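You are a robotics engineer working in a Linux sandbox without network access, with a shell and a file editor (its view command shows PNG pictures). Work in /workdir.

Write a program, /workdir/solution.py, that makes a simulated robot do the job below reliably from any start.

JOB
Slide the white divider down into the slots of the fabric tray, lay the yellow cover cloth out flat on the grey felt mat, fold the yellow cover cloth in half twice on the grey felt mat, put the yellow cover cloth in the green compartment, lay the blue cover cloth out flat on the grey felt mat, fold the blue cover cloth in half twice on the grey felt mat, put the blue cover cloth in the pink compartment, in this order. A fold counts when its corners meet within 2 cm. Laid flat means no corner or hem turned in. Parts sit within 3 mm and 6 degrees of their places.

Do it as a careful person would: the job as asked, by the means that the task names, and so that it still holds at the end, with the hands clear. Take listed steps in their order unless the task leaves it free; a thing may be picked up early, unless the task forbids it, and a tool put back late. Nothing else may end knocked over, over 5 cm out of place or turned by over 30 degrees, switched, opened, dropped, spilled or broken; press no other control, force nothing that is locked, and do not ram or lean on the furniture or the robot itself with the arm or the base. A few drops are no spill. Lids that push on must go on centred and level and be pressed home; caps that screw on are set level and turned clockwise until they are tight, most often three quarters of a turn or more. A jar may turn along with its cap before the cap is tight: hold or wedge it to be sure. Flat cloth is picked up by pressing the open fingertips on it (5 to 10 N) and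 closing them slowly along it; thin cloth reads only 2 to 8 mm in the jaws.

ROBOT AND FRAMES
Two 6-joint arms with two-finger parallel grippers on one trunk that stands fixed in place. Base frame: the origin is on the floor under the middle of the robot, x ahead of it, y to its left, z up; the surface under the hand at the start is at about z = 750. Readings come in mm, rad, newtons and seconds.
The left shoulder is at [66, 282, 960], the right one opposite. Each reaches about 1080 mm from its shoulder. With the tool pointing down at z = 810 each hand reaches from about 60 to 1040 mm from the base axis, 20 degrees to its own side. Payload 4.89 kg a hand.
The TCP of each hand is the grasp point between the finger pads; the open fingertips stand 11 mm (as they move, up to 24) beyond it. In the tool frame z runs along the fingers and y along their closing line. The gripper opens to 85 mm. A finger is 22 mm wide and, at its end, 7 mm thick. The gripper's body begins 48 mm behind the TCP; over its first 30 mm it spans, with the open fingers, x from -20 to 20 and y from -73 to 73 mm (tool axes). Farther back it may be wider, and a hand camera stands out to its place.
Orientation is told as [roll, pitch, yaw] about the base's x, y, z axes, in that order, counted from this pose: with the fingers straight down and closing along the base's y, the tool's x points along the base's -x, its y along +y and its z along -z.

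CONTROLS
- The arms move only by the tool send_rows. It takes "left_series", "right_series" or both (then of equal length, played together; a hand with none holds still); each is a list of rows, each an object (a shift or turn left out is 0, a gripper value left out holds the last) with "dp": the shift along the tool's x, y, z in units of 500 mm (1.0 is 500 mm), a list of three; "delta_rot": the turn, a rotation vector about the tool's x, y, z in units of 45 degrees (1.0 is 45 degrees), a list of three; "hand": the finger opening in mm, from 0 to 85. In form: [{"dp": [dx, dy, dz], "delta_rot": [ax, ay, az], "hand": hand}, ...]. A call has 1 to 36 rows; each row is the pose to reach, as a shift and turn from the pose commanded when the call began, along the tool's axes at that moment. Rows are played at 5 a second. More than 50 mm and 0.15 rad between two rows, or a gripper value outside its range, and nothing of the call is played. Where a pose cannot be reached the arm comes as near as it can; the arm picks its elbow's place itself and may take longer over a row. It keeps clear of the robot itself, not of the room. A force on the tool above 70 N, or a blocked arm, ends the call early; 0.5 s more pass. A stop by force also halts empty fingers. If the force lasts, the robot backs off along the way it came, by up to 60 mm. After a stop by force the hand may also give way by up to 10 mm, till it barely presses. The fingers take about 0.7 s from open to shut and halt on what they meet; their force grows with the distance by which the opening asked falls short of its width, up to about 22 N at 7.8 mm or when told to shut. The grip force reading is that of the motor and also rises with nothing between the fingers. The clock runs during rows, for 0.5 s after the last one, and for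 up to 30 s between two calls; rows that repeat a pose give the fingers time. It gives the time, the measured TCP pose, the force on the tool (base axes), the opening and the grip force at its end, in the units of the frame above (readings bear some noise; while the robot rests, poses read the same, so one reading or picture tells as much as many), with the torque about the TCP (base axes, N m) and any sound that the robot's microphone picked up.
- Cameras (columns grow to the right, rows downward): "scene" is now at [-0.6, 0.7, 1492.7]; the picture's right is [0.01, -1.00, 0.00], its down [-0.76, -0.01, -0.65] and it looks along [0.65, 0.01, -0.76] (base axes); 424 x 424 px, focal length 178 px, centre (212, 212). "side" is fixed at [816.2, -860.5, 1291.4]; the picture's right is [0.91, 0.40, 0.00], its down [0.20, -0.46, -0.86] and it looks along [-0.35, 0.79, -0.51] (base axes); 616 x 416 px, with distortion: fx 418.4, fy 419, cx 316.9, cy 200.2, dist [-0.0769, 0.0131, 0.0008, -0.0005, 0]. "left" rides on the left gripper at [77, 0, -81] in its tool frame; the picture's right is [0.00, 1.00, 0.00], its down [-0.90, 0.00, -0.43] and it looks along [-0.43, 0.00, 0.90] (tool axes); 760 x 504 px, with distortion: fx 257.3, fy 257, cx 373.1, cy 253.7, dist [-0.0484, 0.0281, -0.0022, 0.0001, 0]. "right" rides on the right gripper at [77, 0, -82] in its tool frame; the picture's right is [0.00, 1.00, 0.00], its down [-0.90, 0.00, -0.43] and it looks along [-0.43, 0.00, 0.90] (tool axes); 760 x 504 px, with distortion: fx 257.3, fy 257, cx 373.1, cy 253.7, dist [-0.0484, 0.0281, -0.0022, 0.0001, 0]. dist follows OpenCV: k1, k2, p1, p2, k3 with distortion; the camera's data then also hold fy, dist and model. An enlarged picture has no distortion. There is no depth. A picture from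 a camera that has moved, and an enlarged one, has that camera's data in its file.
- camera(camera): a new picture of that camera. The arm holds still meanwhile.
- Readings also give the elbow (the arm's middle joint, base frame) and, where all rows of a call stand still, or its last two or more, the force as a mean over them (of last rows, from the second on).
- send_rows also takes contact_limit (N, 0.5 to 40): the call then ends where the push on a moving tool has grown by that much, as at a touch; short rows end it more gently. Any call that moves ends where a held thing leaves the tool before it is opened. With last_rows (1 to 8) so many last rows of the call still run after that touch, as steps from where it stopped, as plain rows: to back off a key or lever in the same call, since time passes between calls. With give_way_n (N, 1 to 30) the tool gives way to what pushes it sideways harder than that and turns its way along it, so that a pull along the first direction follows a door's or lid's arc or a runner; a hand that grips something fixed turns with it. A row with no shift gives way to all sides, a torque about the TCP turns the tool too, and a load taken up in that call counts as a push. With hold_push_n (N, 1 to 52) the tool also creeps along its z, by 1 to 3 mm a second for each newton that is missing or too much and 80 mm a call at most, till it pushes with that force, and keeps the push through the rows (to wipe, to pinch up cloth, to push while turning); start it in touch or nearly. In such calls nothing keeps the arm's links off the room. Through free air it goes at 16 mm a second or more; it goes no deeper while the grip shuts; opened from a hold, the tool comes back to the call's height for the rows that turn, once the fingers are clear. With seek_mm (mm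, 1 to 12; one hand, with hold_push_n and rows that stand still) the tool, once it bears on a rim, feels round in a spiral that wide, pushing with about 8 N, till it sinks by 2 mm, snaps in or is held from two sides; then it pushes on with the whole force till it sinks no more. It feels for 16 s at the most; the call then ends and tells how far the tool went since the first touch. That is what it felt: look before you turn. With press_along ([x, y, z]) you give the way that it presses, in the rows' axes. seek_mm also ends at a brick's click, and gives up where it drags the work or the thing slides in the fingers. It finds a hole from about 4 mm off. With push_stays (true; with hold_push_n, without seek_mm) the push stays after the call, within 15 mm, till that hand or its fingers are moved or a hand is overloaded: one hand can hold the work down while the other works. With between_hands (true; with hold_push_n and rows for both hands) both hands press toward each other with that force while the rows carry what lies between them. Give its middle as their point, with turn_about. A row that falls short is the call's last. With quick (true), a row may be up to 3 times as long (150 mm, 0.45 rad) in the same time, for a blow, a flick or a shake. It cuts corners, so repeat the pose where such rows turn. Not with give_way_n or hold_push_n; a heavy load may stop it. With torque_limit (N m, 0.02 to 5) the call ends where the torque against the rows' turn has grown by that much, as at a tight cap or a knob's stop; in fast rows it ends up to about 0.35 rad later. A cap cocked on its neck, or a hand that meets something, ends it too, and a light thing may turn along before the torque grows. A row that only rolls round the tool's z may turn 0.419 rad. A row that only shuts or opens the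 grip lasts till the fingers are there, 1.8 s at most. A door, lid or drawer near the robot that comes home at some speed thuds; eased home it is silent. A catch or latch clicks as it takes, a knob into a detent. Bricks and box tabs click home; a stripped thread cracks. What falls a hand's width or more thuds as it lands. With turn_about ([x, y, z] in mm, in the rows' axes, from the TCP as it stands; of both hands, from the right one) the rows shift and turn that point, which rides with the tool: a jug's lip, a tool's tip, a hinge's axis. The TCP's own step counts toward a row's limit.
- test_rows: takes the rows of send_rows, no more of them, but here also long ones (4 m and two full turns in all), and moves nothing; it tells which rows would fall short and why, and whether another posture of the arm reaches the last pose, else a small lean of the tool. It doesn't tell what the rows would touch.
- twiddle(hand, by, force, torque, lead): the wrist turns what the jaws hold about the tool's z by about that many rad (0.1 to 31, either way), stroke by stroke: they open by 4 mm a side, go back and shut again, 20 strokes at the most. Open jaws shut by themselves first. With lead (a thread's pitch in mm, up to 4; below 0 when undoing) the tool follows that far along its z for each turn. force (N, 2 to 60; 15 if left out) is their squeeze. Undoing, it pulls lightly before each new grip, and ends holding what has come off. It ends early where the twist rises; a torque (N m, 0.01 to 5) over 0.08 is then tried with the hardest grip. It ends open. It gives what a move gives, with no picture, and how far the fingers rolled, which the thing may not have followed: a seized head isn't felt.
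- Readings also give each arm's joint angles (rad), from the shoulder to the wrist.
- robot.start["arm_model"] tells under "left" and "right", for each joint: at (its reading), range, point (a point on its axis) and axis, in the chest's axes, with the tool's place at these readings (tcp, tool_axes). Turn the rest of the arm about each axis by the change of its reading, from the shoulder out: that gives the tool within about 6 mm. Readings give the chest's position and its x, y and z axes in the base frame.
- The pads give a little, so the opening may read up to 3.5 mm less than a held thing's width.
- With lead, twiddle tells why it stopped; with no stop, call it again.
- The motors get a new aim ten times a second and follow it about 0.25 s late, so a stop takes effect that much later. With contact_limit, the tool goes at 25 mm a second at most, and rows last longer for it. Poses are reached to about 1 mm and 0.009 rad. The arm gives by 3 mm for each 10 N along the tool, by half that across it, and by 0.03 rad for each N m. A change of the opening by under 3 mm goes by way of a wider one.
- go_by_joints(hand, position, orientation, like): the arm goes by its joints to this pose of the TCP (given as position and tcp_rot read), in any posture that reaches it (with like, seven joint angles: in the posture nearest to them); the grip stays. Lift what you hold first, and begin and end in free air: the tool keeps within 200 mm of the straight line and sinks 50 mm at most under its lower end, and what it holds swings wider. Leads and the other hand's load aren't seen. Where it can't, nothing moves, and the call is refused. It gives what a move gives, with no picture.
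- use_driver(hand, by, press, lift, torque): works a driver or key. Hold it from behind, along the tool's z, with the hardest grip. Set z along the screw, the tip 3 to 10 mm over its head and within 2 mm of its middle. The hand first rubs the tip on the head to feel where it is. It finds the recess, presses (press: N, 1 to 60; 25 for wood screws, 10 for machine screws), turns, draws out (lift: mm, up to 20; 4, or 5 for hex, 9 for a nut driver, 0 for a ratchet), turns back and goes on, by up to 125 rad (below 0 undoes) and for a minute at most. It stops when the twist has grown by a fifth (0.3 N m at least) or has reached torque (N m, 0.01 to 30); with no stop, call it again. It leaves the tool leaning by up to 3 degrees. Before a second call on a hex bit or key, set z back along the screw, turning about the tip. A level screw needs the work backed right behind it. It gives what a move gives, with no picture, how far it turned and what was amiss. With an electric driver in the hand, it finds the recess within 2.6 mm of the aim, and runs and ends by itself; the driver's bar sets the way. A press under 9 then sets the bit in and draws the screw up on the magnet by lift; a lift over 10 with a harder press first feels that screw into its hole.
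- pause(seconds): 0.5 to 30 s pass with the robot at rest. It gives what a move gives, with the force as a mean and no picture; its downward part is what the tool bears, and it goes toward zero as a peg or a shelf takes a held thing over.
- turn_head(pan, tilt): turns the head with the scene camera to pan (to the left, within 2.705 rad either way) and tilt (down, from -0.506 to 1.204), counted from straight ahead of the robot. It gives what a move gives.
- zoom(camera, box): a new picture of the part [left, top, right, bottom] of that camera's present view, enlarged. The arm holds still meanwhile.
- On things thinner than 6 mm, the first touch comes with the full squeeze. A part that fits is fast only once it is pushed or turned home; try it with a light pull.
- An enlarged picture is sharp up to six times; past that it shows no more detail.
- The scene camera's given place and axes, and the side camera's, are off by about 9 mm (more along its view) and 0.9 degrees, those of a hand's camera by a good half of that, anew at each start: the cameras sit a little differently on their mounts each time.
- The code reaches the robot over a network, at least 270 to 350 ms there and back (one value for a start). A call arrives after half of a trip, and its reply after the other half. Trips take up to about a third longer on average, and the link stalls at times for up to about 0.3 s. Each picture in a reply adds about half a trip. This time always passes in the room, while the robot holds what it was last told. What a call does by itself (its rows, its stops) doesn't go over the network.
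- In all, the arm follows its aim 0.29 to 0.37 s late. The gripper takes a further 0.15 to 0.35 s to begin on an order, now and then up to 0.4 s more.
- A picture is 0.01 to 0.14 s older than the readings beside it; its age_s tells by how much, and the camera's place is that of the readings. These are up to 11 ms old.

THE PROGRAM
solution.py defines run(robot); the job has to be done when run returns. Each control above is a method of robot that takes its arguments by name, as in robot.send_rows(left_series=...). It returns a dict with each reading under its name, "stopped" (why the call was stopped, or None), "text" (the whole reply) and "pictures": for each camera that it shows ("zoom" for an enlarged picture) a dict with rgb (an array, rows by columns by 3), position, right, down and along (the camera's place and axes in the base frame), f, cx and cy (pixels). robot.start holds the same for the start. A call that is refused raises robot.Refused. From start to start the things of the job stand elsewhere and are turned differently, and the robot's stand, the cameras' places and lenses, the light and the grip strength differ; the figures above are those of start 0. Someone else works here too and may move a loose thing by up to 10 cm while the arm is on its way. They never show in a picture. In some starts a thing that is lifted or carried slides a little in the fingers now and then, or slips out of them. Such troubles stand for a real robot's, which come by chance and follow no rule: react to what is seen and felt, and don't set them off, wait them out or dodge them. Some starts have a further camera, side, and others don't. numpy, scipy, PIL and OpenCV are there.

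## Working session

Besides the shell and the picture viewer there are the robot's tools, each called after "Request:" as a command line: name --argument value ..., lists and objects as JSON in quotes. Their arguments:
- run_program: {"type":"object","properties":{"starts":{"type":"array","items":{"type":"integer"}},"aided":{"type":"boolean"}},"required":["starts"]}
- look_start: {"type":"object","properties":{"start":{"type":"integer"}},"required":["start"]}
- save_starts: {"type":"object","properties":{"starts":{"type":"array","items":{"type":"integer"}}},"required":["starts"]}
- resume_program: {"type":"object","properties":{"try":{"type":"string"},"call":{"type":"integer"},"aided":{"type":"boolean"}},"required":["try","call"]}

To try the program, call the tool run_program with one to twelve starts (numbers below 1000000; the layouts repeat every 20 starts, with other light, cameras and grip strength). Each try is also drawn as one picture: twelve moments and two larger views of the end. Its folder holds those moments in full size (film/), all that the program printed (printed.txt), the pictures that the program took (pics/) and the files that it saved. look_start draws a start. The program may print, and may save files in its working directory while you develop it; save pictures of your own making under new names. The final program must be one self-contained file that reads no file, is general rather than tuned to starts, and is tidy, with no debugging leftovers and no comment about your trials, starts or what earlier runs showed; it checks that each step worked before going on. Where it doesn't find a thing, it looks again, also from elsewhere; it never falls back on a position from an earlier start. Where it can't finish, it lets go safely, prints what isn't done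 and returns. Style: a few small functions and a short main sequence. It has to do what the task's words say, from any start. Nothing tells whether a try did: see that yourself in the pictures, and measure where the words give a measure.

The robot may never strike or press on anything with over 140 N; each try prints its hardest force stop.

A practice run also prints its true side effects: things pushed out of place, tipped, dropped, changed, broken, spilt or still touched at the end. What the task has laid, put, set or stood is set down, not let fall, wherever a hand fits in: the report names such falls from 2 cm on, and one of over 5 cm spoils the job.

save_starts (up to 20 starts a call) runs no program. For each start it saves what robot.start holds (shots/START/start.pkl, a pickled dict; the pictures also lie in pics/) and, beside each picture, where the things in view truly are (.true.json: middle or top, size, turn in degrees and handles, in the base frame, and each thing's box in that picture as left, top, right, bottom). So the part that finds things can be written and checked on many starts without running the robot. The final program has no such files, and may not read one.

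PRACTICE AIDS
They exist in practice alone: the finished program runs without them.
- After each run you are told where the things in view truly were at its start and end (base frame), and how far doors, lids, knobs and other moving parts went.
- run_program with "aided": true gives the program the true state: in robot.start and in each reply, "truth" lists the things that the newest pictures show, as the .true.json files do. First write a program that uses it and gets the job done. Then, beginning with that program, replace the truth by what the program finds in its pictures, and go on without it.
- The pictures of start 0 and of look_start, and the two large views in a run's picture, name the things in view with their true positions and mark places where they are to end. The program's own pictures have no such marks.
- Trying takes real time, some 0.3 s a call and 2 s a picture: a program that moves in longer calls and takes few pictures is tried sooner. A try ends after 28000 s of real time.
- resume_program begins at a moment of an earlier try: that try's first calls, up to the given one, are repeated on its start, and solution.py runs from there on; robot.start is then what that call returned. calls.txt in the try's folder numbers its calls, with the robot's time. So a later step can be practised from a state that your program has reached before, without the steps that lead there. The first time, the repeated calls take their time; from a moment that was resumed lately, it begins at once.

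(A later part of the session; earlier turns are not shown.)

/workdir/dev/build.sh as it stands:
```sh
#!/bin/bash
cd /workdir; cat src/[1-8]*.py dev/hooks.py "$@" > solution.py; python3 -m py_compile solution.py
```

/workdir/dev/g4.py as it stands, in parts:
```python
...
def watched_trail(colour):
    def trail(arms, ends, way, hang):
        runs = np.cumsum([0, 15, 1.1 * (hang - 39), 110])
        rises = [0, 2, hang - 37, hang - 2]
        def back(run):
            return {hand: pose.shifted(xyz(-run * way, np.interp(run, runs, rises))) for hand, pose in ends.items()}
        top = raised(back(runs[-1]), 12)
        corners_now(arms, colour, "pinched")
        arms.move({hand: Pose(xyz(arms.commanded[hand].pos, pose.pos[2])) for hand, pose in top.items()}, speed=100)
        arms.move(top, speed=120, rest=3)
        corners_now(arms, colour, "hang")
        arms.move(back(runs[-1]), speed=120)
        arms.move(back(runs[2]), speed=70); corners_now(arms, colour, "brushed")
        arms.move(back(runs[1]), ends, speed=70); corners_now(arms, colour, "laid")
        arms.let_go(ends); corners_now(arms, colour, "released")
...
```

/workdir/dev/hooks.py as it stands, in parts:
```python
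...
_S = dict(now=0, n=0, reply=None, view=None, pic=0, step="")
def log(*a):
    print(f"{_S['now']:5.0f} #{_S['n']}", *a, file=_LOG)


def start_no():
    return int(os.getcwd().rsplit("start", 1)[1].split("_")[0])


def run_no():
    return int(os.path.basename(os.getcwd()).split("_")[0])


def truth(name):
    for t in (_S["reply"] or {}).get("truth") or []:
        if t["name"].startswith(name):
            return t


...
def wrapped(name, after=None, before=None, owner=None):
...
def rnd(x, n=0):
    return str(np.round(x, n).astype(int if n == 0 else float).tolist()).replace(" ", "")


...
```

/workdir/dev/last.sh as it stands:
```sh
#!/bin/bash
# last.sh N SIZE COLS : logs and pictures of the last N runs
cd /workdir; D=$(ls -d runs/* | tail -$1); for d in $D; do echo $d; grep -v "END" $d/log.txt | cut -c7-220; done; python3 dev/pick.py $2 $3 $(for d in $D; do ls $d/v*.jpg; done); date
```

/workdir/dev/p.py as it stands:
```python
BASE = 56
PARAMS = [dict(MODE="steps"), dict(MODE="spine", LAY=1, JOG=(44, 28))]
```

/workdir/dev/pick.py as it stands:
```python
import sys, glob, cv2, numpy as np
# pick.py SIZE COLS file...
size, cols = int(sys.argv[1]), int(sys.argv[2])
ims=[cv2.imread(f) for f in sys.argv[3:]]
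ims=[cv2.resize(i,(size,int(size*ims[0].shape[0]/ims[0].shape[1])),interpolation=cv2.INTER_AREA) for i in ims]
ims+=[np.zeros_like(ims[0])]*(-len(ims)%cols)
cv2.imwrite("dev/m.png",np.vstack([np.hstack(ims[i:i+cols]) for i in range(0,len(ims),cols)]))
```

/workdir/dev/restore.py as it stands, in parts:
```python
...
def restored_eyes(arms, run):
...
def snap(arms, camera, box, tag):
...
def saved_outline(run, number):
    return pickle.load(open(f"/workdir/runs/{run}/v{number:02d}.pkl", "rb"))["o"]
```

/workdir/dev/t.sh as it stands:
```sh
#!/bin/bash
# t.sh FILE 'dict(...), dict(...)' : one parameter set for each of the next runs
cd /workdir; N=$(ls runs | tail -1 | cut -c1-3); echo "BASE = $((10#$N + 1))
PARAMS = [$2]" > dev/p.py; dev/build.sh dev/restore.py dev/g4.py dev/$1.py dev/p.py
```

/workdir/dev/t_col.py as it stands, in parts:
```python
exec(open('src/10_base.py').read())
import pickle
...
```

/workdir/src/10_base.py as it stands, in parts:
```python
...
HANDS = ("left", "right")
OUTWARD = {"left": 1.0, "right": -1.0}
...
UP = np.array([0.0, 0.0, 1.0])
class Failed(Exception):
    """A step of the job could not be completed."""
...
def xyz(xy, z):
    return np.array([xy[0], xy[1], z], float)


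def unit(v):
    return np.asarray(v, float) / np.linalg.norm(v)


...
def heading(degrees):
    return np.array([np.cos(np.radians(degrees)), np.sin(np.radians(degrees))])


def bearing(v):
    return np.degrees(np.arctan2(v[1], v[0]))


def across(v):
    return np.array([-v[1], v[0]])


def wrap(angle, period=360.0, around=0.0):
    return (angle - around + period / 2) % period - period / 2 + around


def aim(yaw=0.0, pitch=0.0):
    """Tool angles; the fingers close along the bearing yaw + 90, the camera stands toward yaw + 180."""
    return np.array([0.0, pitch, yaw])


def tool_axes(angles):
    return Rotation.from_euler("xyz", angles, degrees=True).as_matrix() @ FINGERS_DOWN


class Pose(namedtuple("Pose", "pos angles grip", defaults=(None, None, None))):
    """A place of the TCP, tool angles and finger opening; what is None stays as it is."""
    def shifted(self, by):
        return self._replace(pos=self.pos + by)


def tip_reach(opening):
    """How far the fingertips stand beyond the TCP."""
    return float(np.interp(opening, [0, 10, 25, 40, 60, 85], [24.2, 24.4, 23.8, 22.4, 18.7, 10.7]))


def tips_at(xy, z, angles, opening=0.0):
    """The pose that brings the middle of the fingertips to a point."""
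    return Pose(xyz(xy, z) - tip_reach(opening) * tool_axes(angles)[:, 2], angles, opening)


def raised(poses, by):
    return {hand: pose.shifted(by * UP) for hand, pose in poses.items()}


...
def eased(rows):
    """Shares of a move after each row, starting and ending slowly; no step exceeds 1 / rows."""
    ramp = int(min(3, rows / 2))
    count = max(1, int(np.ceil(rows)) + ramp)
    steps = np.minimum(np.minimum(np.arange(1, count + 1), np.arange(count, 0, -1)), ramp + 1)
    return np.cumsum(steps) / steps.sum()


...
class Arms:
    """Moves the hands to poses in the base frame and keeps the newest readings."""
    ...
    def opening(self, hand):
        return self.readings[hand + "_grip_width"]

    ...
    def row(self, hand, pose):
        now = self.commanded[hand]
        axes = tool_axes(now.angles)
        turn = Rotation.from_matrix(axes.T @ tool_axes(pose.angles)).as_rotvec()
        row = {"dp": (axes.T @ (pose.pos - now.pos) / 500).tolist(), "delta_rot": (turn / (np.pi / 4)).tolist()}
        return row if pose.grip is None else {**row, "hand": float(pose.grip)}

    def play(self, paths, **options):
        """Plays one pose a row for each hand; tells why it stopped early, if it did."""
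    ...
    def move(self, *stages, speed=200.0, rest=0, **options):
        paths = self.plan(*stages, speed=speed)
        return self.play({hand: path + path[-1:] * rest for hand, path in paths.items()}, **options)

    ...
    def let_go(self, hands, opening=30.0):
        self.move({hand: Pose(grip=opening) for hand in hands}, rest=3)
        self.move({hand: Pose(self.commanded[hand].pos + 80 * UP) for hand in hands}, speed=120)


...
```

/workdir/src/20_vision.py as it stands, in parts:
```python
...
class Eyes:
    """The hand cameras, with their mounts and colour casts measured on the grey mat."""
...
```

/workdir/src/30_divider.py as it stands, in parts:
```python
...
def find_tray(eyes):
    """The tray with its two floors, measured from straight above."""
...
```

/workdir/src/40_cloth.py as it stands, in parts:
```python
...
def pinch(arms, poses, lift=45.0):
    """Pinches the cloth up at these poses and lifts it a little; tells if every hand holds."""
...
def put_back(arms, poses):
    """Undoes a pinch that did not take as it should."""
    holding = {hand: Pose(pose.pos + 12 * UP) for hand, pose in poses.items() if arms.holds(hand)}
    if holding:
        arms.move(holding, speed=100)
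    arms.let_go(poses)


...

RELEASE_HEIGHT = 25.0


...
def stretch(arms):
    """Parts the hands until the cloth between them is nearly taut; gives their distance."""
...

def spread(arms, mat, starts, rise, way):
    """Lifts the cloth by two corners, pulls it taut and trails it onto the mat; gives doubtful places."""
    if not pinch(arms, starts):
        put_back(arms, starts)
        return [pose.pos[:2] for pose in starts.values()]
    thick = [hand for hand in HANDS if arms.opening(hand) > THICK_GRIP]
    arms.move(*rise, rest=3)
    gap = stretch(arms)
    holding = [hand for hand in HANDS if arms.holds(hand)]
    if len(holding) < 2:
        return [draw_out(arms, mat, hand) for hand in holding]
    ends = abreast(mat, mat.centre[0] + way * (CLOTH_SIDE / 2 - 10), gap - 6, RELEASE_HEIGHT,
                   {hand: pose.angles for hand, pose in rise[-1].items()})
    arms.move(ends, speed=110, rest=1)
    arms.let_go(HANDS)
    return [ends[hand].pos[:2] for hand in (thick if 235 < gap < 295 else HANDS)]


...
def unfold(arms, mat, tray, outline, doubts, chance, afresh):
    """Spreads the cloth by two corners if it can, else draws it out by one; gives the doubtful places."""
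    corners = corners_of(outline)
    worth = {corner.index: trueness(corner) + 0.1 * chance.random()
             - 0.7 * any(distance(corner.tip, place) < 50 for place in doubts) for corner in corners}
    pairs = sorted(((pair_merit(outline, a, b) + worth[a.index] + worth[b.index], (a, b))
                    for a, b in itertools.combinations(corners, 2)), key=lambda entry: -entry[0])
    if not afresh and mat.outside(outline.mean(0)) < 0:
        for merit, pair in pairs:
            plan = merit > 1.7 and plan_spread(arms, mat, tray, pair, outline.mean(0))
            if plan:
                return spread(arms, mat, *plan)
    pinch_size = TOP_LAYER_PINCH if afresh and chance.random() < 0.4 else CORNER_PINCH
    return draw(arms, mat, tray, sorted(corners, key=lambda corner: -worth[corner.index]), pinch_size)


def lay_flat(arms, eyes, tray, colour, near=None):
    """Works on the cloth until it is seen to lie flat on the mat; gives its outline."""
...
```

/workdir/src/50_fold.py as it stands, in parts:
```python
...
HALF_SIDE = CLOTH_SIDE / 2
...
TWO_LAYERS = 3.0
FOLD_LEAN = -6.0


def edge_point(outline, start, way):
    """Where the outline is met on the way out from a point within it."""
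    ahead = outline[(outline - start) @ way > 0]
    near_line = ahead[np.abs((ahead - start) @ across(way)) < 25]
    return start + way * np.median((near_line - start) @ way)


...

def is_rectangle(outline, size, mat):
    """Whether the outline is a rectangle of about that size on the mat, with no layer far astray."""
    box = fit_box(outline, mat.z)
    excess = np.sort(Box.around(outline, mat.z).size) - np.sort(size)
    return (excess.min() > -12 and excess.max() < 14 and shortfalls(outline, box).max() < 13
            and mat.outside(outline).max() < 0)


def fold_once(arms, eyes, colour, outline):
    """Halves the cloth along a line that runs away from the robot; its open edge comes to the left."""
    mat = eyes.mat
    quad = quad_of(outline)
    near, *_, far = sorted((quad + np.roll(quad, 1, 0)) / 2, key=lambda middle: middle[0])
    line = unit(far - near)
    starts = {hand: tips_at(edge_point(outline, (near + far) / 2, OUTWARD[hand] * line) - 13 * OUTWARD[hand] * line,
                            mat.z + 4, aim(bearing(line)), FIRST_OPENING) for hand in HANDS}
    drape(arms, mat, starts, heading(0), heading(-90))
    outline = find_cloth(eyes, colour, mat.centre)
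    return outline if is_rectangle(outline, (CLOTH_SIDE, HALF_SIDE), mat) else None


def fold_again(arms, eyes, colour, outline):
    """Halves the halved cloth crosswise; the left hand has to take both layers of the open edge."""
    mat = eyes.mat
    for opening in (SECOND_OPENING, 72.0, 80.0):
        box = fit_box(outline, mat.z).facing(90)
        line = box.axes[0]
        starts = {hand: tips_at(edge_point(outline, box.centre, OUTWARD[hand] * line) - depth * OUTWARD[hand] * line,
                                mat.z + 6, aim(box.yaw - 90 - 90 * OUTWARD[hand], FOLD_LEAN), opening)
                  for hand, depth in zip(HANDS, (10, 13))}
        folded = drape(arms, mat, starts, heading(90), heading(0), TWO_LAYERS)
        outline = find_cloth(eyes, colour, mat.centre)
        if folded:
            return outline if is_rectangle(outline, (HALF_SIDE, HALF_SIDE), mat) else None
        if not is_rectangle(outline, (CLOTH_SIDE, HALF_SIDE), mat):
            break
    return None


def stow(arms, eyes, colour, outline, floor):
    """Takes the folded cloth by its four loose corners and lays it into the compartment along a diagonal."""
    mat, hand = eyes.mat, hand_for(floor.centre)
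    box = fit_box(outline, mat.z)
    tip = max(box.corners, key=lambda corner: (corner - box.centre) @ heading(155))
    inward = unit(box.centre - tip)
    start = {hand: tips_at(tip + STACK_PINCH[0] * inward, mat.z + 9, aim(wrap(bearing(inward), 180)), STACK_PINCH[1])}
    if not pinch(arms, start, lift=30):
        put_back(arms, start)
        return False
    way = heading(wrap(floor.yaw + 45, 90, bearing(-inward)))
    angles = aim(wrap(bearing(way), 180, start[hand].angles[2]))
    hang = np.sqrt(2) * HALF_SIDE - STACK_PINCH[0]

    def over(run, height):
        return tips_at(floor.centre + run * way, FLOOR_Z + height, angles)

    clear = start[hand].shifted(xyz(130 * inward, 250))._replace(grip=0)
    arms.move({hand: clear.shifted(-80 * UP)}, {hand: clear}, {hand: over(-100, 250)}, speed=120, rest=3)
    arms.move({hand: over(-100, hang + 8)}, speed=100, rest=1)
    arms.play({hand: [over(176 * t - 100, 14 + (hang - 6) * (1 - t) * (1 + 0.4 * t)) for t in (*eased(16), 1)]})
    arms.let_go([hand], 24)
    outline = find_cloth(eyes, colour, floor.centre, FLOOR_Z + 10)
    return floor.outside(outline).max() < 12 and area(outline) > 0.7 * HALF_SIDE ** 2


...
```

View /workdir/dev/m.png

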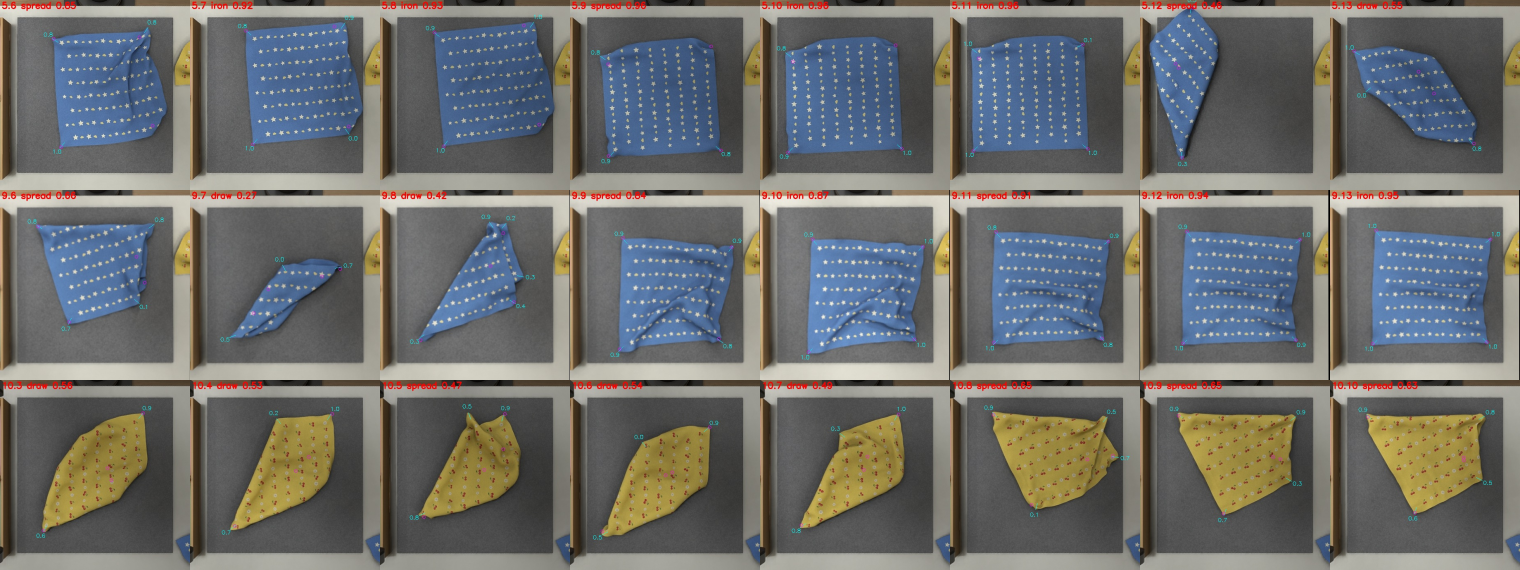

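```bash
cd /workdir; python3 - <<'EOF'
s=open("src/50_fold.py").read()
a=s.index("def trail("); b=s.index("def is_rectangle(")
s=s[:a]+'''def tilted(angles, toward, degrees):
    """Tool angles with the hand's body tipped that far in a direction."""
    tilt = Rotation.from_rotvec(np.radians(degrees) * xyz(across(toward), 0))
    return (tilt * Rotation.from_euler("xyz", angles, degrees=True)).as_euler("xyz", degrees=True)


def trail(arms, ends, z, way, hang, tilt):
    """Lets that length of cloth hang, brushes its hems backward on the mat and lays it down."""
    runs = np.cumsum([0, 15, 1.1 * (hang - 41), 110])

    def back(run):
        height = np.interp(run, runs, [14, 15, hang - 25, hang + 10])
        return {hand: tips_at(xy - run * way, z + height, tilted(angles, way, np.interp(run, runs, [tilt, tilt, tilt / 2, 0])))
                for hand, (xy, angles) in ends.items()}
    top = raised(back(runs[-1]), 12)
    rows = [back(runs[-1] * (1 - share)) for share in (*eased(runs[-1] / 14), 1)]
    if not (arms.move({hand: Pose(xyz(arms.commanded[hand].pos, pose.pos[2])) for hand, pose in top.items()}, speed=100)
            or arms.move(top, back(runs[-1]), speed=120, rest=3)):
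        arms.play({hand: [row[hand] for row in rows] for hand in ends})
    arms.let_go(ends, 22)


def drape(arms, mat, starts, line, way, thinnest=0.0, tilt=0.0):
    """Lifts the cloth by its middle line so that the halves hang together, and lays it down so."""
    if not pinch(arms, starts) or arms.opening("left") < thinnest:
        put_back(arms, starts)
        return False
    span = fingertips(starts["left"])[:2] - fingertips(starts["right"])[:2]
    middle, turn = mat.centre + 95 * way, aim(wrap(bearing(line) - bearing(span)))
    ends = {hand: (middle + OUTWARD[hand] * (np.linalg.norm(span) - 2) / 2 * line, pose.angles + turn)
            for hand, pose in starts.items()}
    trail(arms, ends, mat.z, way, HALF_SIDE - starts["left"].grip / 2 - 3, tilt)
    return True


'''+s[b:]
s=s.replace("FOLD_LEAN = -6.0","FOLD_LEAN = -6.0\nFOLD_TILT = 45.0\nUNDERLAP = 9.0")
s=s.replace('''    line = unit(far - near)
    starts = {hand: tips_at(edge_point(outline, (near + far) / 2, OUTWARD''','''    line = unit(far - near)
    middle = (near + far) / 2 + UNDERLAP / 2 * across(line)
    starts = {hand: tips_at(edge_point(outline, middle, OUTWARD''')
s=s.replace("heading(90), heading(0), TWO_LAYERS)","heading(90), heading(180), TWO_LAYERS, FOLD_TILT)").replace("zip(HANDS, (10, 13))","zip(HANDS, (12, 13))").replace("heading(155)","heading(45)")
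open("src/50_fold.py","w").write(s)
s=open("src/10_base.py").read()
s=s.replace('''def raised(''','''def fingertips(pose):
    return pose.pos + tip_reach(pose.grip) * tool_axes(pose.angles)[:, 2]


def raised(''')
s=s.replace('''        self.move({hand: Pose(self.commanded[hand].pos + 80 * UP) for hand in hands}, speed=120)
''','''        self.move({hand: Pose(self.commanded[hand].pos - 80 * tool_axes(self.commanded[hand].angles)[:, 2])
                   for hand in hands}, speed=120)
''')
open("src/10_base.py","w").write(s)
s=open("src/40_cloth.py").read()
s=s.replace('''def spread(arms, mat, starts, rise, way):''','''def shake(arms):
    """Flaps the hanging cloth to and fro."""
    swings = (50, 50, -50, -50, 50, 50, -50, -50, 50, -50, 50, -50, 0, 0, 0, 0, 0, 0, 0, 0)
    arms.play({hand: [arms.commanded[hand].shifted([x, 0, 0]) for x in swings] for hand in HANDS}, quick=True)


def spread(arms, mat, starts, rise, way, stubborn):''')
s=s.replace('''    gap = stretch(arms)
''','''    gap = stretch(arms)
    if stubborn:
        shake(arms)
''')
s=s.replace("return spread(arms, mat, *plan)","return spread(arms, mat, *plan, SHAKE)").replace("RELEASE_HEIGHT = 25.0","RELEASE_HEIGHT = 25.0\nSHAKE = False")
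open("src/40_cloth.py","w").write(s)
EOF
cat > dev/g5.py <<'EOF'

def _held(ok, arms, poses, *a, **k):
    if _S["step"] == "fold2":
        snap(arms, "left", [253, 170, 493, 370], "pinched")
        tc = np.array(truth(_S["colour"])["own_corners"]); tip = arms.pose("left").pos
        log("SLIP", rnd(tc - [tip[0], tip[1], 750]))
wrapped("pinch", _held)
wrapped("fold_once", lambda o, arms, eyes, colour, *a: (_S.update(colour=colour), log("HALF", rnd(np.array(truth(colour)["own_corners"]) - [625, 0, 750]))))
EOF
cat > dev/g6.py <<'EOF'

@guarded
def run(robot):
    globals().update(PARAMS[run_no() - BASE])
    k = start_no(); arms = Arms(robot); eyes = restored_eyes(arms, f"035_start{k}"); mat = eyes.mat
    colour = ["yellow", "blue"][k % 2]
    outline = saved_outline(f"035_start{k}", {2: 7, 11: 6, 3: 8, 4: 6, 0: 8, 1: 6}[k])
    outline = fold_once(arms, eyes, colour, outline)
    fold_again(arms, eyes, colour, outline)
EOF
cat dev/g5.py >> dev/g4.py; dev/t.sh g6 'dict(UNDERLAP=9, FOLD_TILT=45)'
```

```text
(no output)
```

Request:
resume_program --try "035_start2" --call 120 --aided true

```text
start 2: the program ran to its end; ended at 397 s after 26 calls; force stops 0; side effects: none; picture: runs/058_start2/film.png
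truly, at the start (base frame, mm): white divider middle [615.0, -475.0, 779.0], turned -13.0 degrees; yellow cover cloth middle [556.0, 307.0, 767.0], its own corners [[517.0, 301.0, 752.0], [540.0, 397.0, 751.0], [505.0, 247.0, 774.0], [600.0, 181.0, 751.0]], 27% lying open; grey felt mat top [625.0, -15.0, 754.0], turned -90.0 degrees; green compartment top [723.0, -315.0, 757.0], turned -90.0 degrees; blue cover cloth middle [750.0, 308.0, 766.0], its own corners [[645.0, 335.0, 751.0], [712.0, 268.0, 751.0], [785.0, 182.0, 751.0], [804.0, 389.0, 751.0]], 35% lying open; pink compartment top [544.0, -315.0, 757.0], turned -90.0 degrees; fabric tray middle [633.0, -315.0, 770.0], turned -90.0 degrees; slotted stand middle [615.0, -475.0, 760.0], turned -103.0 degrees; light switch rocker middle [1036.0, 200.0, 1143.0], turned to 7.0 degrees (shut -7.0, open 7.0)
truly, at the end (base frame, mm): white divider middle [632.0, -315.0, 780.0], turned -90.0 degrees; yellow cover cloth middle [575.0, -14.0, 760.0], its own corners [[634.0, 52.0, 755.0], [640.0, 47.0, 755.0], [653.0, 33.0, 767.0], [638.0, 51.0, 759.0]], 26% lying open; grey felt mat top [625.0, -15.0, 754.0], turned -90.0 degrees; green compartment top [722.0, -315.0, 757.0], turned -90.0 degrees; blue cover cloth middle [750.0, 308.0, 766.0], its own corners [[645.0, 335.0, 751.0], [712.0, 268.0, 751.0], [785.0, 182.0, 751.0], [804.0, 389.0, 751.0]], 35% lying open; pink compartment top [543.0, -315.0, 757.0], turned -90.0 degrees; fabric tray middle [633.0, -315.0, 770.0], turned -90.0 degrees
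truly, parts that move: light switch rocker turns from -7 (shut) to 7 (open) degrees: 7 at the start, 7 to 7 on the way, 7 at the end
```

```bash
cd /workdir; dev/last.sh 1 340 3 | grep -v "TRAIL\|PRESS"
```

```text
runs/058_start2
#6 PINCH fold1 True l[738,16]y2o40 w2.8 g4 r[489,7]y2o40 w2.7 g6
#13 SEEN v1 yellow after fold1 A=0.50 box[278,139] around[282,142] short[3,2,1,1] dent-3 | open 0.51 top 771 GAPS [10,15]
#13 RESULT fold1 True
#13 HALF [[-136,12,19],[-135,9,10],[139,-3,20],[138,11,15]]
#18 PINCH fold2 True l[627,5]y-90o64 w4.4 g13 r[627,-113]y90o64 w4.1 g6
#19 SLIP [[-98,8,19],[-99,8,10],[113,-10,13],[99,0,5]]
#26 SEEN v3 yellow after fold2 A=0.25 box[146,138] around[151,141] short[13,7,14,6] dent-11 | open 0.26 top 780 SPREAD 29 flat27 [[-7,6,5],[-1,1,5],[12,-13,17],[-3,5,9]]
#26 RESULT fold2 False
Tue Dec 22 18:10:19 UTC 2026
```

View /workdir/dev/m.png

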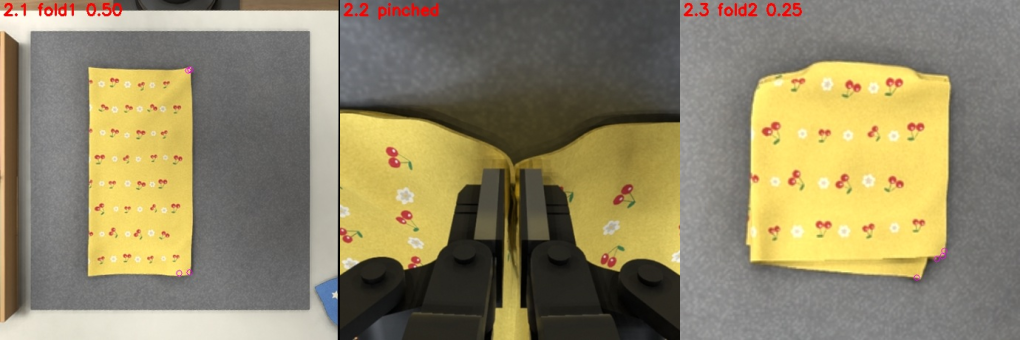

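```bash
cd /workdir; cat > dev/f3.py <<'EOF'

@guarded
def run(robot):
    global UNDERLAP, FOLD_TILT, SECOND_OPENING, SHAKE
    k = start_no()
    UNDERLAP, FOLD_TILT, SECOND_OPENING, SHAKE = 0, [0, 30][k // 2 % 2], [56, 64, 74][k % 3], k // 4 % 3 > 0
    log("PARAMS", FOLD_TILT, SECOND_OPENING, SHAKE)
    arms = Arms(robot)
    eyes = Eyes(arms)
    tray = find_tray(eyes)
    colour = ["yellow", "blue"][k % 2]
    def limit(*a, **kw):
        if _S["now"] > 470: raise Failed("dev time limit")
    wrapped("spread", before=limit); wrapped("draw", before=limit)
    outline = lay_flat(arms, eyes, tray.box, colour)
    outline = fold_once(arms, eyes, colour, outline)
    fold_again(arms, eyes, colour, outline)
EOF
dev/build.sh dev/restore.py dev/g4.py dev/f3.py
```

```text
(no output)
```

Request:
run_program --starts '[0,1,2,3,4,5,6,7,8,9,10,11]' --aided true

```text
start 0: the program ran to its end; ended at 562 s after 196 calls; force stops 0; side effects: none; picture: runs/059_start0/film.png
truly, at the start (base frame, mm): white divider middle [593.0, -469.0, 779.0], turned 9.0 degrees; yellow cover cloth middle [556.0, 307.0, 767.0], its own corners [[517.0, 301.0, 752.0], [540.0, 397.0, 751.0], [505.0, 247.0, 774.0], [600.0, 181.0, 751.0]], 27% lying open; grey felt mat top [625.0, -15.0, 754.0], turned -90.0 degrees; green compartment top [723.0, -315.0, 757.0], turned -90.0 degrees; blue cover cloth middle [750.0, 308.0, 766.0], its own corners [[645.0, 335.0, 751.0], [712.0, 268.0, 751.0], [785.0, 182.0, 751.0], [804.0, 389.0, 751.0]], 35% lying open; pink compartment top [544.0, -315.0, 757.0], turned -90.0 degrees; fabric tray middle [633.0, -315.0, 770.0], turned -90.0 degrees; slotted stand middle [593.0, -469.0, 760.0], turned -81.0 degrees; light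 switch rocker middle [1036.0, 200.0, 1143.0], turned to 7.0 degrees (shut -7.0, open 7.0)
truly, at the end (base frame, mm): white divider middle [593.0, -469.0, 779.0], turned 9.0 degrees; yellow cover cloth middle [586.0, -31.0, 760.0], its own corners [[647.0, 36.0, 756.0], [671.0, -23.0, 755.0], [686.0, -30.0, 763.0], [639.0, 50.0, 763.0]], 32% lying open; grey felt mat top [625.0, -15.0, 754.0], turned -90.0 degrees; green compartment top [723.0, -315.0, 757.0], turned -90.0 degrees; blue cover cloth middle [750.0, 308.0, 766.0], its own corners [[645.0, 335.0, 751.0], [712.0, 268.0, 751.0], [785.0, 182.0, 751.0], [804.0, 389.0, 751.0]], 35% lying open; pink compartment top [544.0, -315.0, 757.0], turned -90.0 degrees; fabric tray middle [633.0, -315.0, 770.0], turned -90.0 degrees
truly, parts that move: light switch rocker turns from -7 (shut) to 7 (open) degrees: 7 at the start, 7 to 7 on the way, 7 at the end

start 1: the program ran to its end; ended at 476 s after 169 calls; force stops 0; side effects: none; picture: runs/059_start1/film.png
truly, at the start (base frame, mm): white divider middle [688.0, -492.0, 779.0], turned -10.0 degrees; yellow cover cloth middle [556.0, 307.0, 767.0], its own corners [[517.0, 301.0, 752.0], [539.0, 397.0, 751.0], [505.0, 247.0, 774.0], [600.0, 182.0, 751.0]], 27% lying open; grey felt mat top [625.0, -15.0, 754.0], turned -90.0 degrees; green compartment top [723.0, -315.0, 757.0], turned -90.0 degrees; blue cover cloth middle [750.0, 308.0, 766.0], its own corners [[645.0, 336.0, 751.0], [712.0, 268.0, 751.0], [785.0, 183.0, 751.0], [804.0, 389.0, 751.0]], 35% lying open; pink compartment top [544.0, -315.0, 757.0], turned -90.0 degrees; fabric tray middle [633.0, -315.0, 770.0], turned -90.0 degrees; slotted stand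 middle [688.0, -492.0, 760.0], turned -100.0 degrees
truly, at the end (base frame, mm): white divider middle [688.0, -492.0, 779.0], turned -10.0 degrees; yellow cover cloth middle [556.0, 307.0, 767.0], its own corners [[517.0, 301.0, 752.0], [539.0, 397.0, 751.0], [505.0, 247.0, 773.0], [600.0, 181.0, 751.0]], 27% lying open; grey felt mat top [625.0, -15.0, 754.0], turned -90.0 degrees; green compartment top [723.0, -315.0, 757.0], turned -90.0 degrees; blue cover cloth middle [581.0, 14.0, 758.0], its own corners [[652.0, 168.0, 774.0], [512.0, 95.0, 768.0], [482.0, -151.0, 758.0], [744.0, -81.0, 755.0]], 84% lying open; pink compartment top [544.0, -315.0, 757.0], turned -90.0 degrees; fabric tray middle [633.0, -315.0, 770.0], turned -90.0 degrees
truly, parts that move: light switch rocker turns from -7 (shut) to 7 (open) degrees: 7 at the start, 7 to 7 on the way, 7 at the end; door lever turns from 0 (shut) to 40 (open) degrees: -0 at the start, -0 to -0 on the way, -0 at the end

start 2: the program ran to its end; ended at 477 s after 167 calls; force stops 0; side effects: none; picture: runs/059_start2/film.png
truly, at the start (base frame, mm): white divider middle [615.0, -475.0, 779.0], turned -13.0 degrees; yellow cover cloth middle [556.0, 307.0, 767.0], its own corners [[517.0, 301.0, 752.0], [540.0, 397.0, 751.0], [505.0, 247.0, 774.0], [600.0, 181.0, 751.0]], 27% lying open; grey felt mat top [625.0, -15.0, 754.0], turned -90.0 degrees; green compartment top [723.0, -315.0, 757.0], turned -90.0 degrees; blue cover cloth middle [750.0, 308.0, 766.0], its own corners [[645.0, 335.0, 751.0], [712.0, 268.0, 751.0], [785.0, 182.0, 751.0], [804.0, 389.0, 751.0]], 35% lying open; pink compartment top [544.0, -315.0, 757.0], turned -90.0 degrees; fabric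 tray middle [633.0, -315.0, 770.0], turned -90.0 degrees; slotted stand middle [615.0, -475.0, 760.0], turned -103.0 degrees; light switch rocker middle [1036.0, 200.0, 1143.0], turned to 7.0 degrees (shut -7.0, open 7.0)
truly, at the end (base frame, mm): white divider middle [615.0, -475.0, 779.0], turned -13.0 degrees; yellow cover cloth middle [576.0, -16.0, 760.0], its own corners [[666.0, 17.0, 760.0], [639.0, 47.0, 760.0], [628.0, 54.0, 762.0], [636.0, 48.0, 759.0]], 27% lying open; grey felt mat top [625.0, -15.0, 754.0], turned -90.0 degrees; green compartment top [723.0, -315.0, 757.0], turned -90.0 degrees; blue cover cloth middle [750.0, 308.0, 766.0], its own corners [[645.0, 335.0, 751.0], [712.0, 268.0, 751.0], [785.0, 182.0, 751.0], [804.0, 389.0, 751.0]], 35% lying open; pink compartment top [544.0, -315.0, 757.0], turned -90.0 degrees; fabric tray middle [633.0, -315.0, 770.0], turned -90.0 degrees
truly, parts that move: light switch rocker turns from -7 (shut) to 7 (open) degrees: 7 at the start, 7 to 7 on the way, 7 at the end

start 3: the program ran to its end; ended at 503 s after 185 calls; force stops 0; side effects: none; picture: runs/059_start3/film.png
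truly, at the start (base frame, mm): white divider middle [711.0, -483.0, 779.0], turned 28.0 degrees; yellow cover cloth middle [556.0, 307.0, 767.0], its own corners [[517.0, 301.0, 752.0], [540.0, 397.0, 751.0], [505.0, 247.0, 774.0], [600.0, 181.0, 751.0]], 27% lying open; grey felt mat top [625.0, -15.0, 754.0], turned -90.0 degrees; green compartment top [723.0, -315.0, 757.0], turned -90.0 degrees; blue cover cloth middle [750.0, 308.0, 766.0], its own corners [[645.0, 335.0, 751.0], [712.0, 268.0, 751.0], [785.0, 182.0, 751.0], [804.0, 389.0, 751.0]], 35% lying open; pink compartment top [544.0, -315.0, 757.0], turned -90.0 degrees; fabric tray middle [633.0, -315.0, 770.0], turned -90.0 degrees; slotted stand middle [711.0, -483.0, 760.0], turned -62.0 degrees; light switch rocker middle [1036.0, 200.0, 1143.0], turned to 7.0 degrees (shut -7.0, open 7.0)
truly, at the end (base frame, mm): white divider middle [711.0, -483.0, 779.0], turned 28.0 degrees; yellow cover cloth middle [551.0, 300.0, 765.0], its own corners [[512.0, 304.0, 753.0], [552.0, 402.0, 751.0], [492.0, 233.0, 775.0], [594.0, 176.0, 751.0]], 29% lying open; grey felt mat top [625.0, -15.0, 754.0], turned -90.0 degrees; green compartment top [723.0, -315.0, 757.0], turned -90.0 degrees; blue cover cloth middle [593.0, 9.0, 755.0], its own corners [[464.0, -132.0, 762.0], [739.0, -123.0, 755.0], [720.0, 154.0, 763.0], [459.0, 135.0, 755.0]], 100% lying open; pink compartment top [544.0, -315.0, 757.0], turned -90.0 degrees; fabric tray middle [633.0, -315.0, 770.0], turned -90.0 degrees
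truly, parts that move: light switch rocker turns from -7 (shut) to 7 (open) degrees: 7 at the start, 7 to 7 on the way, 7 at the end; door lever turns from 0 (shut) to 40 (open) degrees: -0 at the start, -0 to -0 on the way, -0 at the end

start 4: the program ran to its end; ended at 479 s after 177 calls; force stops 0; side effects: none; picture: runs/059_start4/film.png
truly, at the start (base frame, mm): white divider middle [536.0, -478.0, 779.0], turned -3.0 degrees; yellow cover cloth middle [556.0, 307.0, 767.0], its own corners [[517.0, 301.0, 752.0], [540.0, 397.0, 751.0], [505.0, 247.0, 774.0], [600.0, 181.0, 751.0]], 27% lying open; grey felt mat top [625.0, -15.0, 754.0], turned -90.0 degrees; green compartment top [723.0, -315.0, 757.0], turned -90.0 degrees; blue cover cloth middle [750.0, 308.0, 766.0], its own corners [[645.0, 335.0, 751.0], [712.0, 268.0, 751.0], [785.0, 182.0, 751.0], [804.0, 389.0, 751.0]], 35% lying open; pink compartment top [544.0, -315.0, 757.0], turned -90.0 degrees; fabric tray middle [633.0, -315.0, 770.0], turned -90.0 degrees; slotted stand middle [536.0, -478.0, 760.0], turned -93.0 degrees
truly, at the end (base frame, mm): white divider middle [536.0, -478.0, 779.0], turned -3.0 degrees; yellow cover cloth middle [639.0, -9.0, 755.0], its own corners [[770.0, 137.0, 755.0], [506.0, 111.0, 755.0], [507.0, -154.0, 755.0], [785.0, -139.0, 755.0]], 100% lying open; grey felt mat top [625.0, -15.0, 754.0], turned -90.0 degrees; green compartment top [723.0, -315.0, 757.0], turned -90.0 degrees; blue cover cloth middle [750.0, 308.0, 766.0], its own corners [[645.0, 335.0, 751.0], [712.0, 268.0, 751.0], [785.0, 182.0, 751.0], [804.0, 389.0, 751.0]], 35% lying open; pink compartment top [544.0, -315.0, 757.0], turned -90.0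 degrees; fabric tray middle [633.0, -315.0, 770.0], turned -90.0 degrees
truly, parts that move: light switch rocker turns from -7 (shut) to 7 (open) degrees: 7 at the start, 7 to 7 on the way, 7 at the end

start 5: the program ran to its end; ended at 499 s after 182 calls; force stops 0; side effects: none; picture: runs/059_start5/film.png
truly, at the start (base frame, mm): white divider middle [593.0, -465.0, 779.0], turned -12.0 degrees; yellow cover cloth middle [556.0, 307.0, 767.0], its own corners [[517.0, 301.0, 752.0], [540.0, 397.0, 751.0], [505.0, 247.0, 774.0], [600.0, 181.0, 751.0]], 27% lying open; grey felt mat top [625.0, -15.0, 754.0], turned -90.0 degrees; green compartment top [723.0, -315.0, 757.0], turned -90.0 degrees; blue cover cloth middle [750.0, 308.0, 766.0], its own corners [[645.0, 335.0, 751.0], [712.0, 268.0, 751.0], [785.0, 182.0, 751.0], [804.0, 389.0, 751.0]], 35% lying open; pink compartment top [544.0, -315.0, 757.0], turned -90.0 degrees; fabric tray middle [633.0, -315.0, 770.0], turned -90.0 degrees
truly, at the end (base frame, mm): white divider middle [593.0, -465.0, 779.0], turned -12.0 degrees; yellow cover cloth middle [556.0, 306.0, 767.0], its own corners [[517.0, 301.0, 752.0], [540.0, 397.0, 751.0], [505.0, 246.0, 771.0], [601.0, 181.0, 751.0]], 27% lying open; grey felt mat top [625.0, -15.0, 754.0], turned -90.0 degrees; green compartment top [723.0, -315.0, 757.0], turned -90.0 degrees; blue cover cloth middle [618.0, 8.0, 762.0], its own corners [[475.0, 120.0, 755.0], [597.0, 49.0, 774.0], [750.0, -134.0, 755.0], [598.0, 54.0, 767.0]], 53% lying open; pink compartment top [544.0, -315.0, 757.0], turned -90.0 degrees; fabric tray middle [633.0, -315.0, 770.0], turned -90.0 degrees
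truly, parts that move: light switch rocker turns from -7 (shut) to 7 (open) degrees: 7 at the start, 7 to 7 on the way, 7 at the end; door lever turns from 0 (shut) to 40 (open) degrees: -0 at the start, -0 to -0 on the way, -0 at the end

start 6: the program ran to its end; ended at 296 s after 109 calls; force stops 0; side effects: none; picture: runs/059_start6/film.png
truly, at the start (base frame, mm): white divider middle [673.0, -464.0, 779.0], turned 16.0 degrees; yellow cover cloth middle [556.0, 307.0, 767.0], its own corners [[517.0, 301.0, 752.0], [540.0, 397.0, 751.0], [505.0, 247.0, 774.0], [600.0, 181.0, 751.0]], 27% lying open; grey felt mat top [625.0, -15.0, 754.0], turned -90.0 degrees; green compartment top [723.0, -315.0, 757.0], turned -90.0 degrees; blue cover cloth middle [750.0, 308.0, 766.0], its own corners [[645.0, 335.0, 751.0], [712.0, 268.0, 751.0], [785.0, 182.0, 751.0], [804.0, 389.0, 751.0]], 35% lying open; pink compartment top [544.0, -315.0, 757.0], turned -90.0 degrees; fabric tray middle [633.0, -315.0, 770.0], turned -90.0 degrees; slotted stand middle [673.0, -464.0, 760.0], turned -74.0 degrees; light switch rocker middle [1036.0, 200.0, 1143.0], turned to 7.0 degrees (shut -7.0, open 7.0)
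truly, at the end (base frame, mm): white divider middle [673.0, -464.0, 779.0], turned 16.0 degrees; yellow cover cloth middle [589.0, -34.0, 761.0], its own corners [[654.0, 32.0, 758.0], [636.0, 45.0, 764.0], [620.0, -35.0, 755.0], [683.0, -46.0, 770.0]], 30% lying open; grey felt mat top [625.0, -15.0, 754.0], turned -90.0 degrees; green compartment top [723.0, -315.0, 757.0], turned -90.0 degrees; blue cover cloth middle [750.0, 308.0, 766.0], its own corners [[645.0, 335.0, 751.0], [712.0, 268.0, 751.0], [785.0, 182.0, 751.0], [804.0, 389.0, 751.0]], 35% lying open; pink compartment top [544.0, -315.0, 757.0], turned -90.0 degrees; fabric tray middle [633.0, -315.0, 770.0], turned -90.0 degrees
truly, parts that move: light switch rocker turns from -7 (shut) to 7 (open) degrees: 7 at the start, 7 to 7 on the way, 7 at the end

start 7: the program ran to its end; ended at 498 s after 180 calls; force stops 0; side effects: none; picture: runs/059_start7/film.png
truly, at the start (base frame, mm): white divider middle [620.0, -488.0, 779.0], turned 6.0 degrees; yellow cover cloth middle [556.0, 307.0, 767.0], its own corners [[517.0, 301.0, 752.0], [540.0, 397.0, 751.0], [505.0, 247.0, 774.0], [600.0, 181.0, 751.0]], 27% lying open; grey felt mat top [625.0, -15.0, 754.0], turned -90.0 degrees; green compartment top [723.0, -315.0, 757.0], turned -90.0 degrees; blue cover cloth middle [750.0, 308.0, 766.0], its own corners [[645.0, 335.0, 751.0], [712.0, 268.0, 751.0], [785.0, 182.0, 751.0], [804.0, 389.0, 751.0]], 35% lying open; pink compartment top [544.0, -315.0, 757.0], turned -90.0 degrees; fabric tray middle [633.0, -315.0, 770.0], turned -90.0 degrees; light switch rocker middle [1036.0, 200.0, 1143.0], turned to 7.0 degrees (shut -7.0, open 7.0); slotted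 stand middle [620.0, -488.0, 760.0], turned -84.0 degrees
truly, at the end (base frame, mm): white divider middle [620.0, -488.0, 779.0], turned 6.0 degrees; yellow cover cloth middle [556.0, 307.0, 767.0], its own corners [[517.0, 301.0, 752.0], [540.0, 397.0, 751.0], [505.0, 246.0, 773.0], [600.0, 181.0, 751.0]], 27% lying open; grey felt mat top [625.0, -15.0, 754.0], turned -90.0 degrees; green compartment top [723.0, -315.0, 757.0], turned -90.0 degrees; blue cover cloth middle [556.0, -62.0, 761.0], its own corners [[590.0, -128.0, 755.0], [602.0, -148.0, 755.0], [709.0, -9.0, 763.0], [478.0, 106.0, 755.0]], 59% lying open; pink compartment top [544.0, -315.0, 757.0], turned -90.0 degrees; fabric tray middle [633.0, -315.0, 770.0], turned -90.0 degrees
truly, parts that move: light switch rocker turns from -7 (shut) to 7 (open) degrees: 7 at the start, 7 to 7 on the way, 7 at the end; door lever turns from 0 (shut) to 40 (open) degrees: -0 at the start, -0 to -0 on the way, -0 at the end

start 8: the program ran to its end; ended at 531 s after 192 calls; force stops 0; side effects: none; picture: runs/059_start8/film.png
truly, at the start (base frame, mm): white divider middle [727.0, -492.0, 779.0], turned -39.0 degrees; yellow cover cloth middle [556.0, 307.0, 767.0], its own corners [[517.0, 301.0, 752.0], [540.0, 397.0, 751.0], [505.0, 247.0, 774.0], [600.0, 181.0, 751.0]], 27% lying open; grey felt mat top [625.0, -15.0, 754.0], turned -90.0 degrees; green compartment top [723.0, -315.0, 757.0], turned -90.0 degrees; blue cover cloth middle [750.0, 308.0, 766.0], its own corners [[645.0, 335.0, 751.0], [712.0, 268.0, 751.0], [785.0, 182.0, 751.0], [804.0, 389.0, 751.0]], 35% lying open; pink compartment top [544.0, -315.0, 757.0], turned -90.0 degrees;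 fabric tray middle [633.0, -315.0, 770.0], turned -90.0 degrees; light switch rocker middle [1036.0, 200.0, 1143.0], turned to 7.0 degrees (shut -7.0, open 7.0); slotted stand middle [727.0, -492.0, 760.0], turned -129.0 degrees
truly, at the end (base frame, mm): white divider middle [727.0, -492.0, 779.0], turned -39.0 degrees; yellow cover cloth middle [647.0, 4.0, 755.0], its own corners [[515.0, 146.0, 756.0], [513.0, -122.0, 755.0], [780.0, -139.0, 757.0], [789.0, 138.0, 755.0]], 100% lying open; grey felt mat top [625.0, -15.0, 754.0], turned -90.0 degrees; green compartment top [723.0, -315.0, 757.0], turned -90.0 degrees; blue cover cloth middle [750.0, 308.0, 766.0], its own corners [[645.0, 335.0, 751.0], [712.0, 268.0, 751.0], [785.0, 182.0, 751.0], [804.0, 389.0, 751.0]], 35% lying open; pink compartment top [544.0, -315.0, 757.0], turned -90.0 degrees; fabric tray middle [633.0, -315.0, 770.0], turned -90.0 degrees
truly, parts that move: light switch rocker turns from -7 (shut) to 7 (open) degrees: 7 at the start, 7 to 7 on the way, 7 at the end

start 9: the program ran to its end; ended at 326 s after 123 calls; force stops 0; side effects: none; picture: runs/059_start9/film.png
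truly, at the start (base frame, mm): white divider middle [547.0, -490.0, 779.0], turned 24.0 degrees; yellow cover cloth middle [556.0, 307.0, 767.0], its own corners [[517.0, 301.0, 752.0], [540.0, 397.0, 751.0], [505.0, 247.0, 774.0], [600.0, 181.0, 751.0]], 27% lying open; grey felt mat top [625.0, -15.0, 754.0], turned -90.0 degrees; green compartment top [723.0, -315.0, 757.0], turned -90.0 degrees; blue cover cloth middle [750.0, 308.0, 766.0], its own corners [[645.0, 335.0, 751.0], [712.0, 268.0, 751.0], [785.0, 182.0, 751.0], [804.0, 389.0, 751.0]], 35% lying open; pink compartment top [544.0, -315.0, 757.0], turned -90.0 degrees; fabric tray middle [633.0, -315.0, 770.0], turned -90.0 degrees
truly, at the end (base frame, mm): white divider middle [547.0, -490.0, 779.0], turned 24.0 degrees; yellow cover cloth middle [556.0, 307.0, 767.0], its own corners [[517.0, 301.0, 752.0], [540.0, 397.0, 751.0], [505.0, 246.0, 773.0], [600.0, 181.0, 751.0]], 27% lying open; grey felt mat top [625.0, -15.0, 754.0], turned -90.0 degrees; green compartment top [723.0, -315.0, 757.0], turned -90.0 degrees; blue cover cloth middle [576.0, -14.0, 759.0], its own corners [[655.0, 50.0, 755.0], [640.0, 57.0, 768.0], [630.0, 48.0, 755.0], [648.0, 29.0, 755.0]], 29% lying open; pink compartment top [544.0, -315.0, 757.0], turned -90.0 degrees; fabric tray middle [633.0, -315.0, 770.0], turned -90.0 degrees
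truly, parts that move: light switch rocker turns from -7 (shut) to 7 (open) degrees: 7 at the start, 7 to 7 on the way, 7 at the end

start 10: the program ran to its end; ended at 290 s after 107 calls; force stops 0; side effects: none; picture: runs/059_start10/film.png
truly, at the start (base frame, mm): white divider middle [629.0, -497.0, 779.0], turned 21.0 degrees; yellow cover cloth middle [556.0, 307.0, 767.0], its own corners [[517.0, 301.0, 752.0], [540.0, 397.0, 751.0], [505.0, 247.0, 774.0], [600.0, 181.0, 751.0]], 27% lying open; grey felt mat top [625.0, -15.0, 754.0], turned -90.0 degrees; green compartment top [723.0, -315.0, 757.0], turned -90.0 degrees; blue cover cloth middle [750.0, 308.0, 766.0], its own corners [[645.0, 335.0, 751.0], [712.0, 268.0, 751.0], [785.0, 182.0, 751.0], [804.0, 389.0, 751.0]], 35% lying open; pink compartment top [544.0, -315.0, 757.0], turned -90.0 degrees; fabric tray middle [633.0, -315.0, 770.0], turned -90.0 degrees; slotted stand middle [629.0, -497.0, 760.0], turned -69.0 degrees; light switch rocker middle [1036.0, 200.0, 1143.0], turned to 7.0 degrees (shut -7.0, open 7.0)
truly, at the end (base frame, mm): white divider middle [629.0, -497.0, 779.0], turned 21.0 degrees; yellow cover cloth middle [578.0, -14.0, 759.0], its own corners [[642.0, 49.0, 763.0], [633.0, 54.0, 761.0], [652.0, 38.0, 755.0], [657.0, 39.0, 755.0]], 27% lying open; grey felt mat top [625.0, -15.0, 754.0], turned -90.0 degrees; green compartment top [723.0, -315.0, 757.0], turned -90.0 degrees; blue cover cloth middle [750.0, 308.0, 766.0], its own corners [[645.0, 335.0, 751.0], [712.0, 268.0, 751.0], [785.0, 182.0, 751.0], [804.0, 389.0, 751.0]], 35% lying open; pink compartment top [544.0, -315.0, 757.0], turned -90.0 degrees; fabric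 tray middle [633.0, -315.0, 770.0], turned -90.0 degrees
truly, parts that move: light switch rocker turns from -7 (shut) to 7 (open) degrees: 7 at the start, 7 to 7 on the way, 7 at the end

start 11: the program ran to its end; ended at 302 s after 108 calls; force stops 0; side effects: none; picture: runs/059_start11/film.png
truly, at the start (base frame, mm): white divider middle [610.0, -517.0, 779.0], turned 8.0 degrees; yellow cover cloth middle [556.0, 307.0, 767.0], its own corners [[517.0, 301.0, 752.0], [540.0, 397.0, 751.0], [505.0, 247.0, 774.0], [600.0, 181.0, 751.0]], 27% lying open; grey felt mat top [625.0, -15.0, 754.0], turned -90.0 degrees; green compartment top [723.0, -315.0, 757.0], turned -90.0 degrees; blue cover cloth middle [750.0, 308.0, 766.0], its own corners [[645.0, 335.0, 751.0], [712.0, 268.0, 751.0], [785.0, 182.0, 751.0], [804.0, 389.0, 751.0]], 35% lying open; pink compartment top [544.0, -315.0, 757.0], turned -90.0 degrees; fabric tray middle [633.0, -315.0, 770.0], turned -90.0 degrees; slotted stand middle [610.0, -517.0, 760.0], turned -82.0 degrees; light switch rocker middle [1036.0, 200.0, 1143.0], turned to 7.0 degrees (shut -7.0, open 7.0)
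truly, at the end (base frame, mm): white divider middle [610.0, -517.0, 779.0], turned 8.0 degrees; yellow cover cloth middle [556.0, 307.0, 767.0], its own corners [[517.0, 301.0, 752.0], [540.0, 397.0, 751.0], [505.0, 247.0, 774.0], [600.0, 181.0, 751.0]], 27% lying open; grey felt mat top [625.0, -15.0, 754.0], turned -90.0 degrees; green compartment top [723.0, -315.0, 757.0], turned -90.0 degrees; blue cover cloth middle [575.0, -16.0, 759.0], its own corners [[654.0, 36.0, 756.0], [637.0, 41.0, 772.0], [632.0, 54.0, 760.0], [653.0, 30.0, 755.0]], 28% lying open; pink compartment top [544.0, -315.0, 757.0], turned -90.0 degrees; fabric tray middle [633.0, -315.0, 770.0], turned -90.0 degrees
truly, parts that move: light switch rocker turns from -7 (shut) to 7 (open) degrees: 7 at the start, 7 to 7 on the way, 7 at the end; door lever turns from 0 (shut) to 40 (open) degrees: -0 at the start, -0 to -0 on the way, -0 at the end
```

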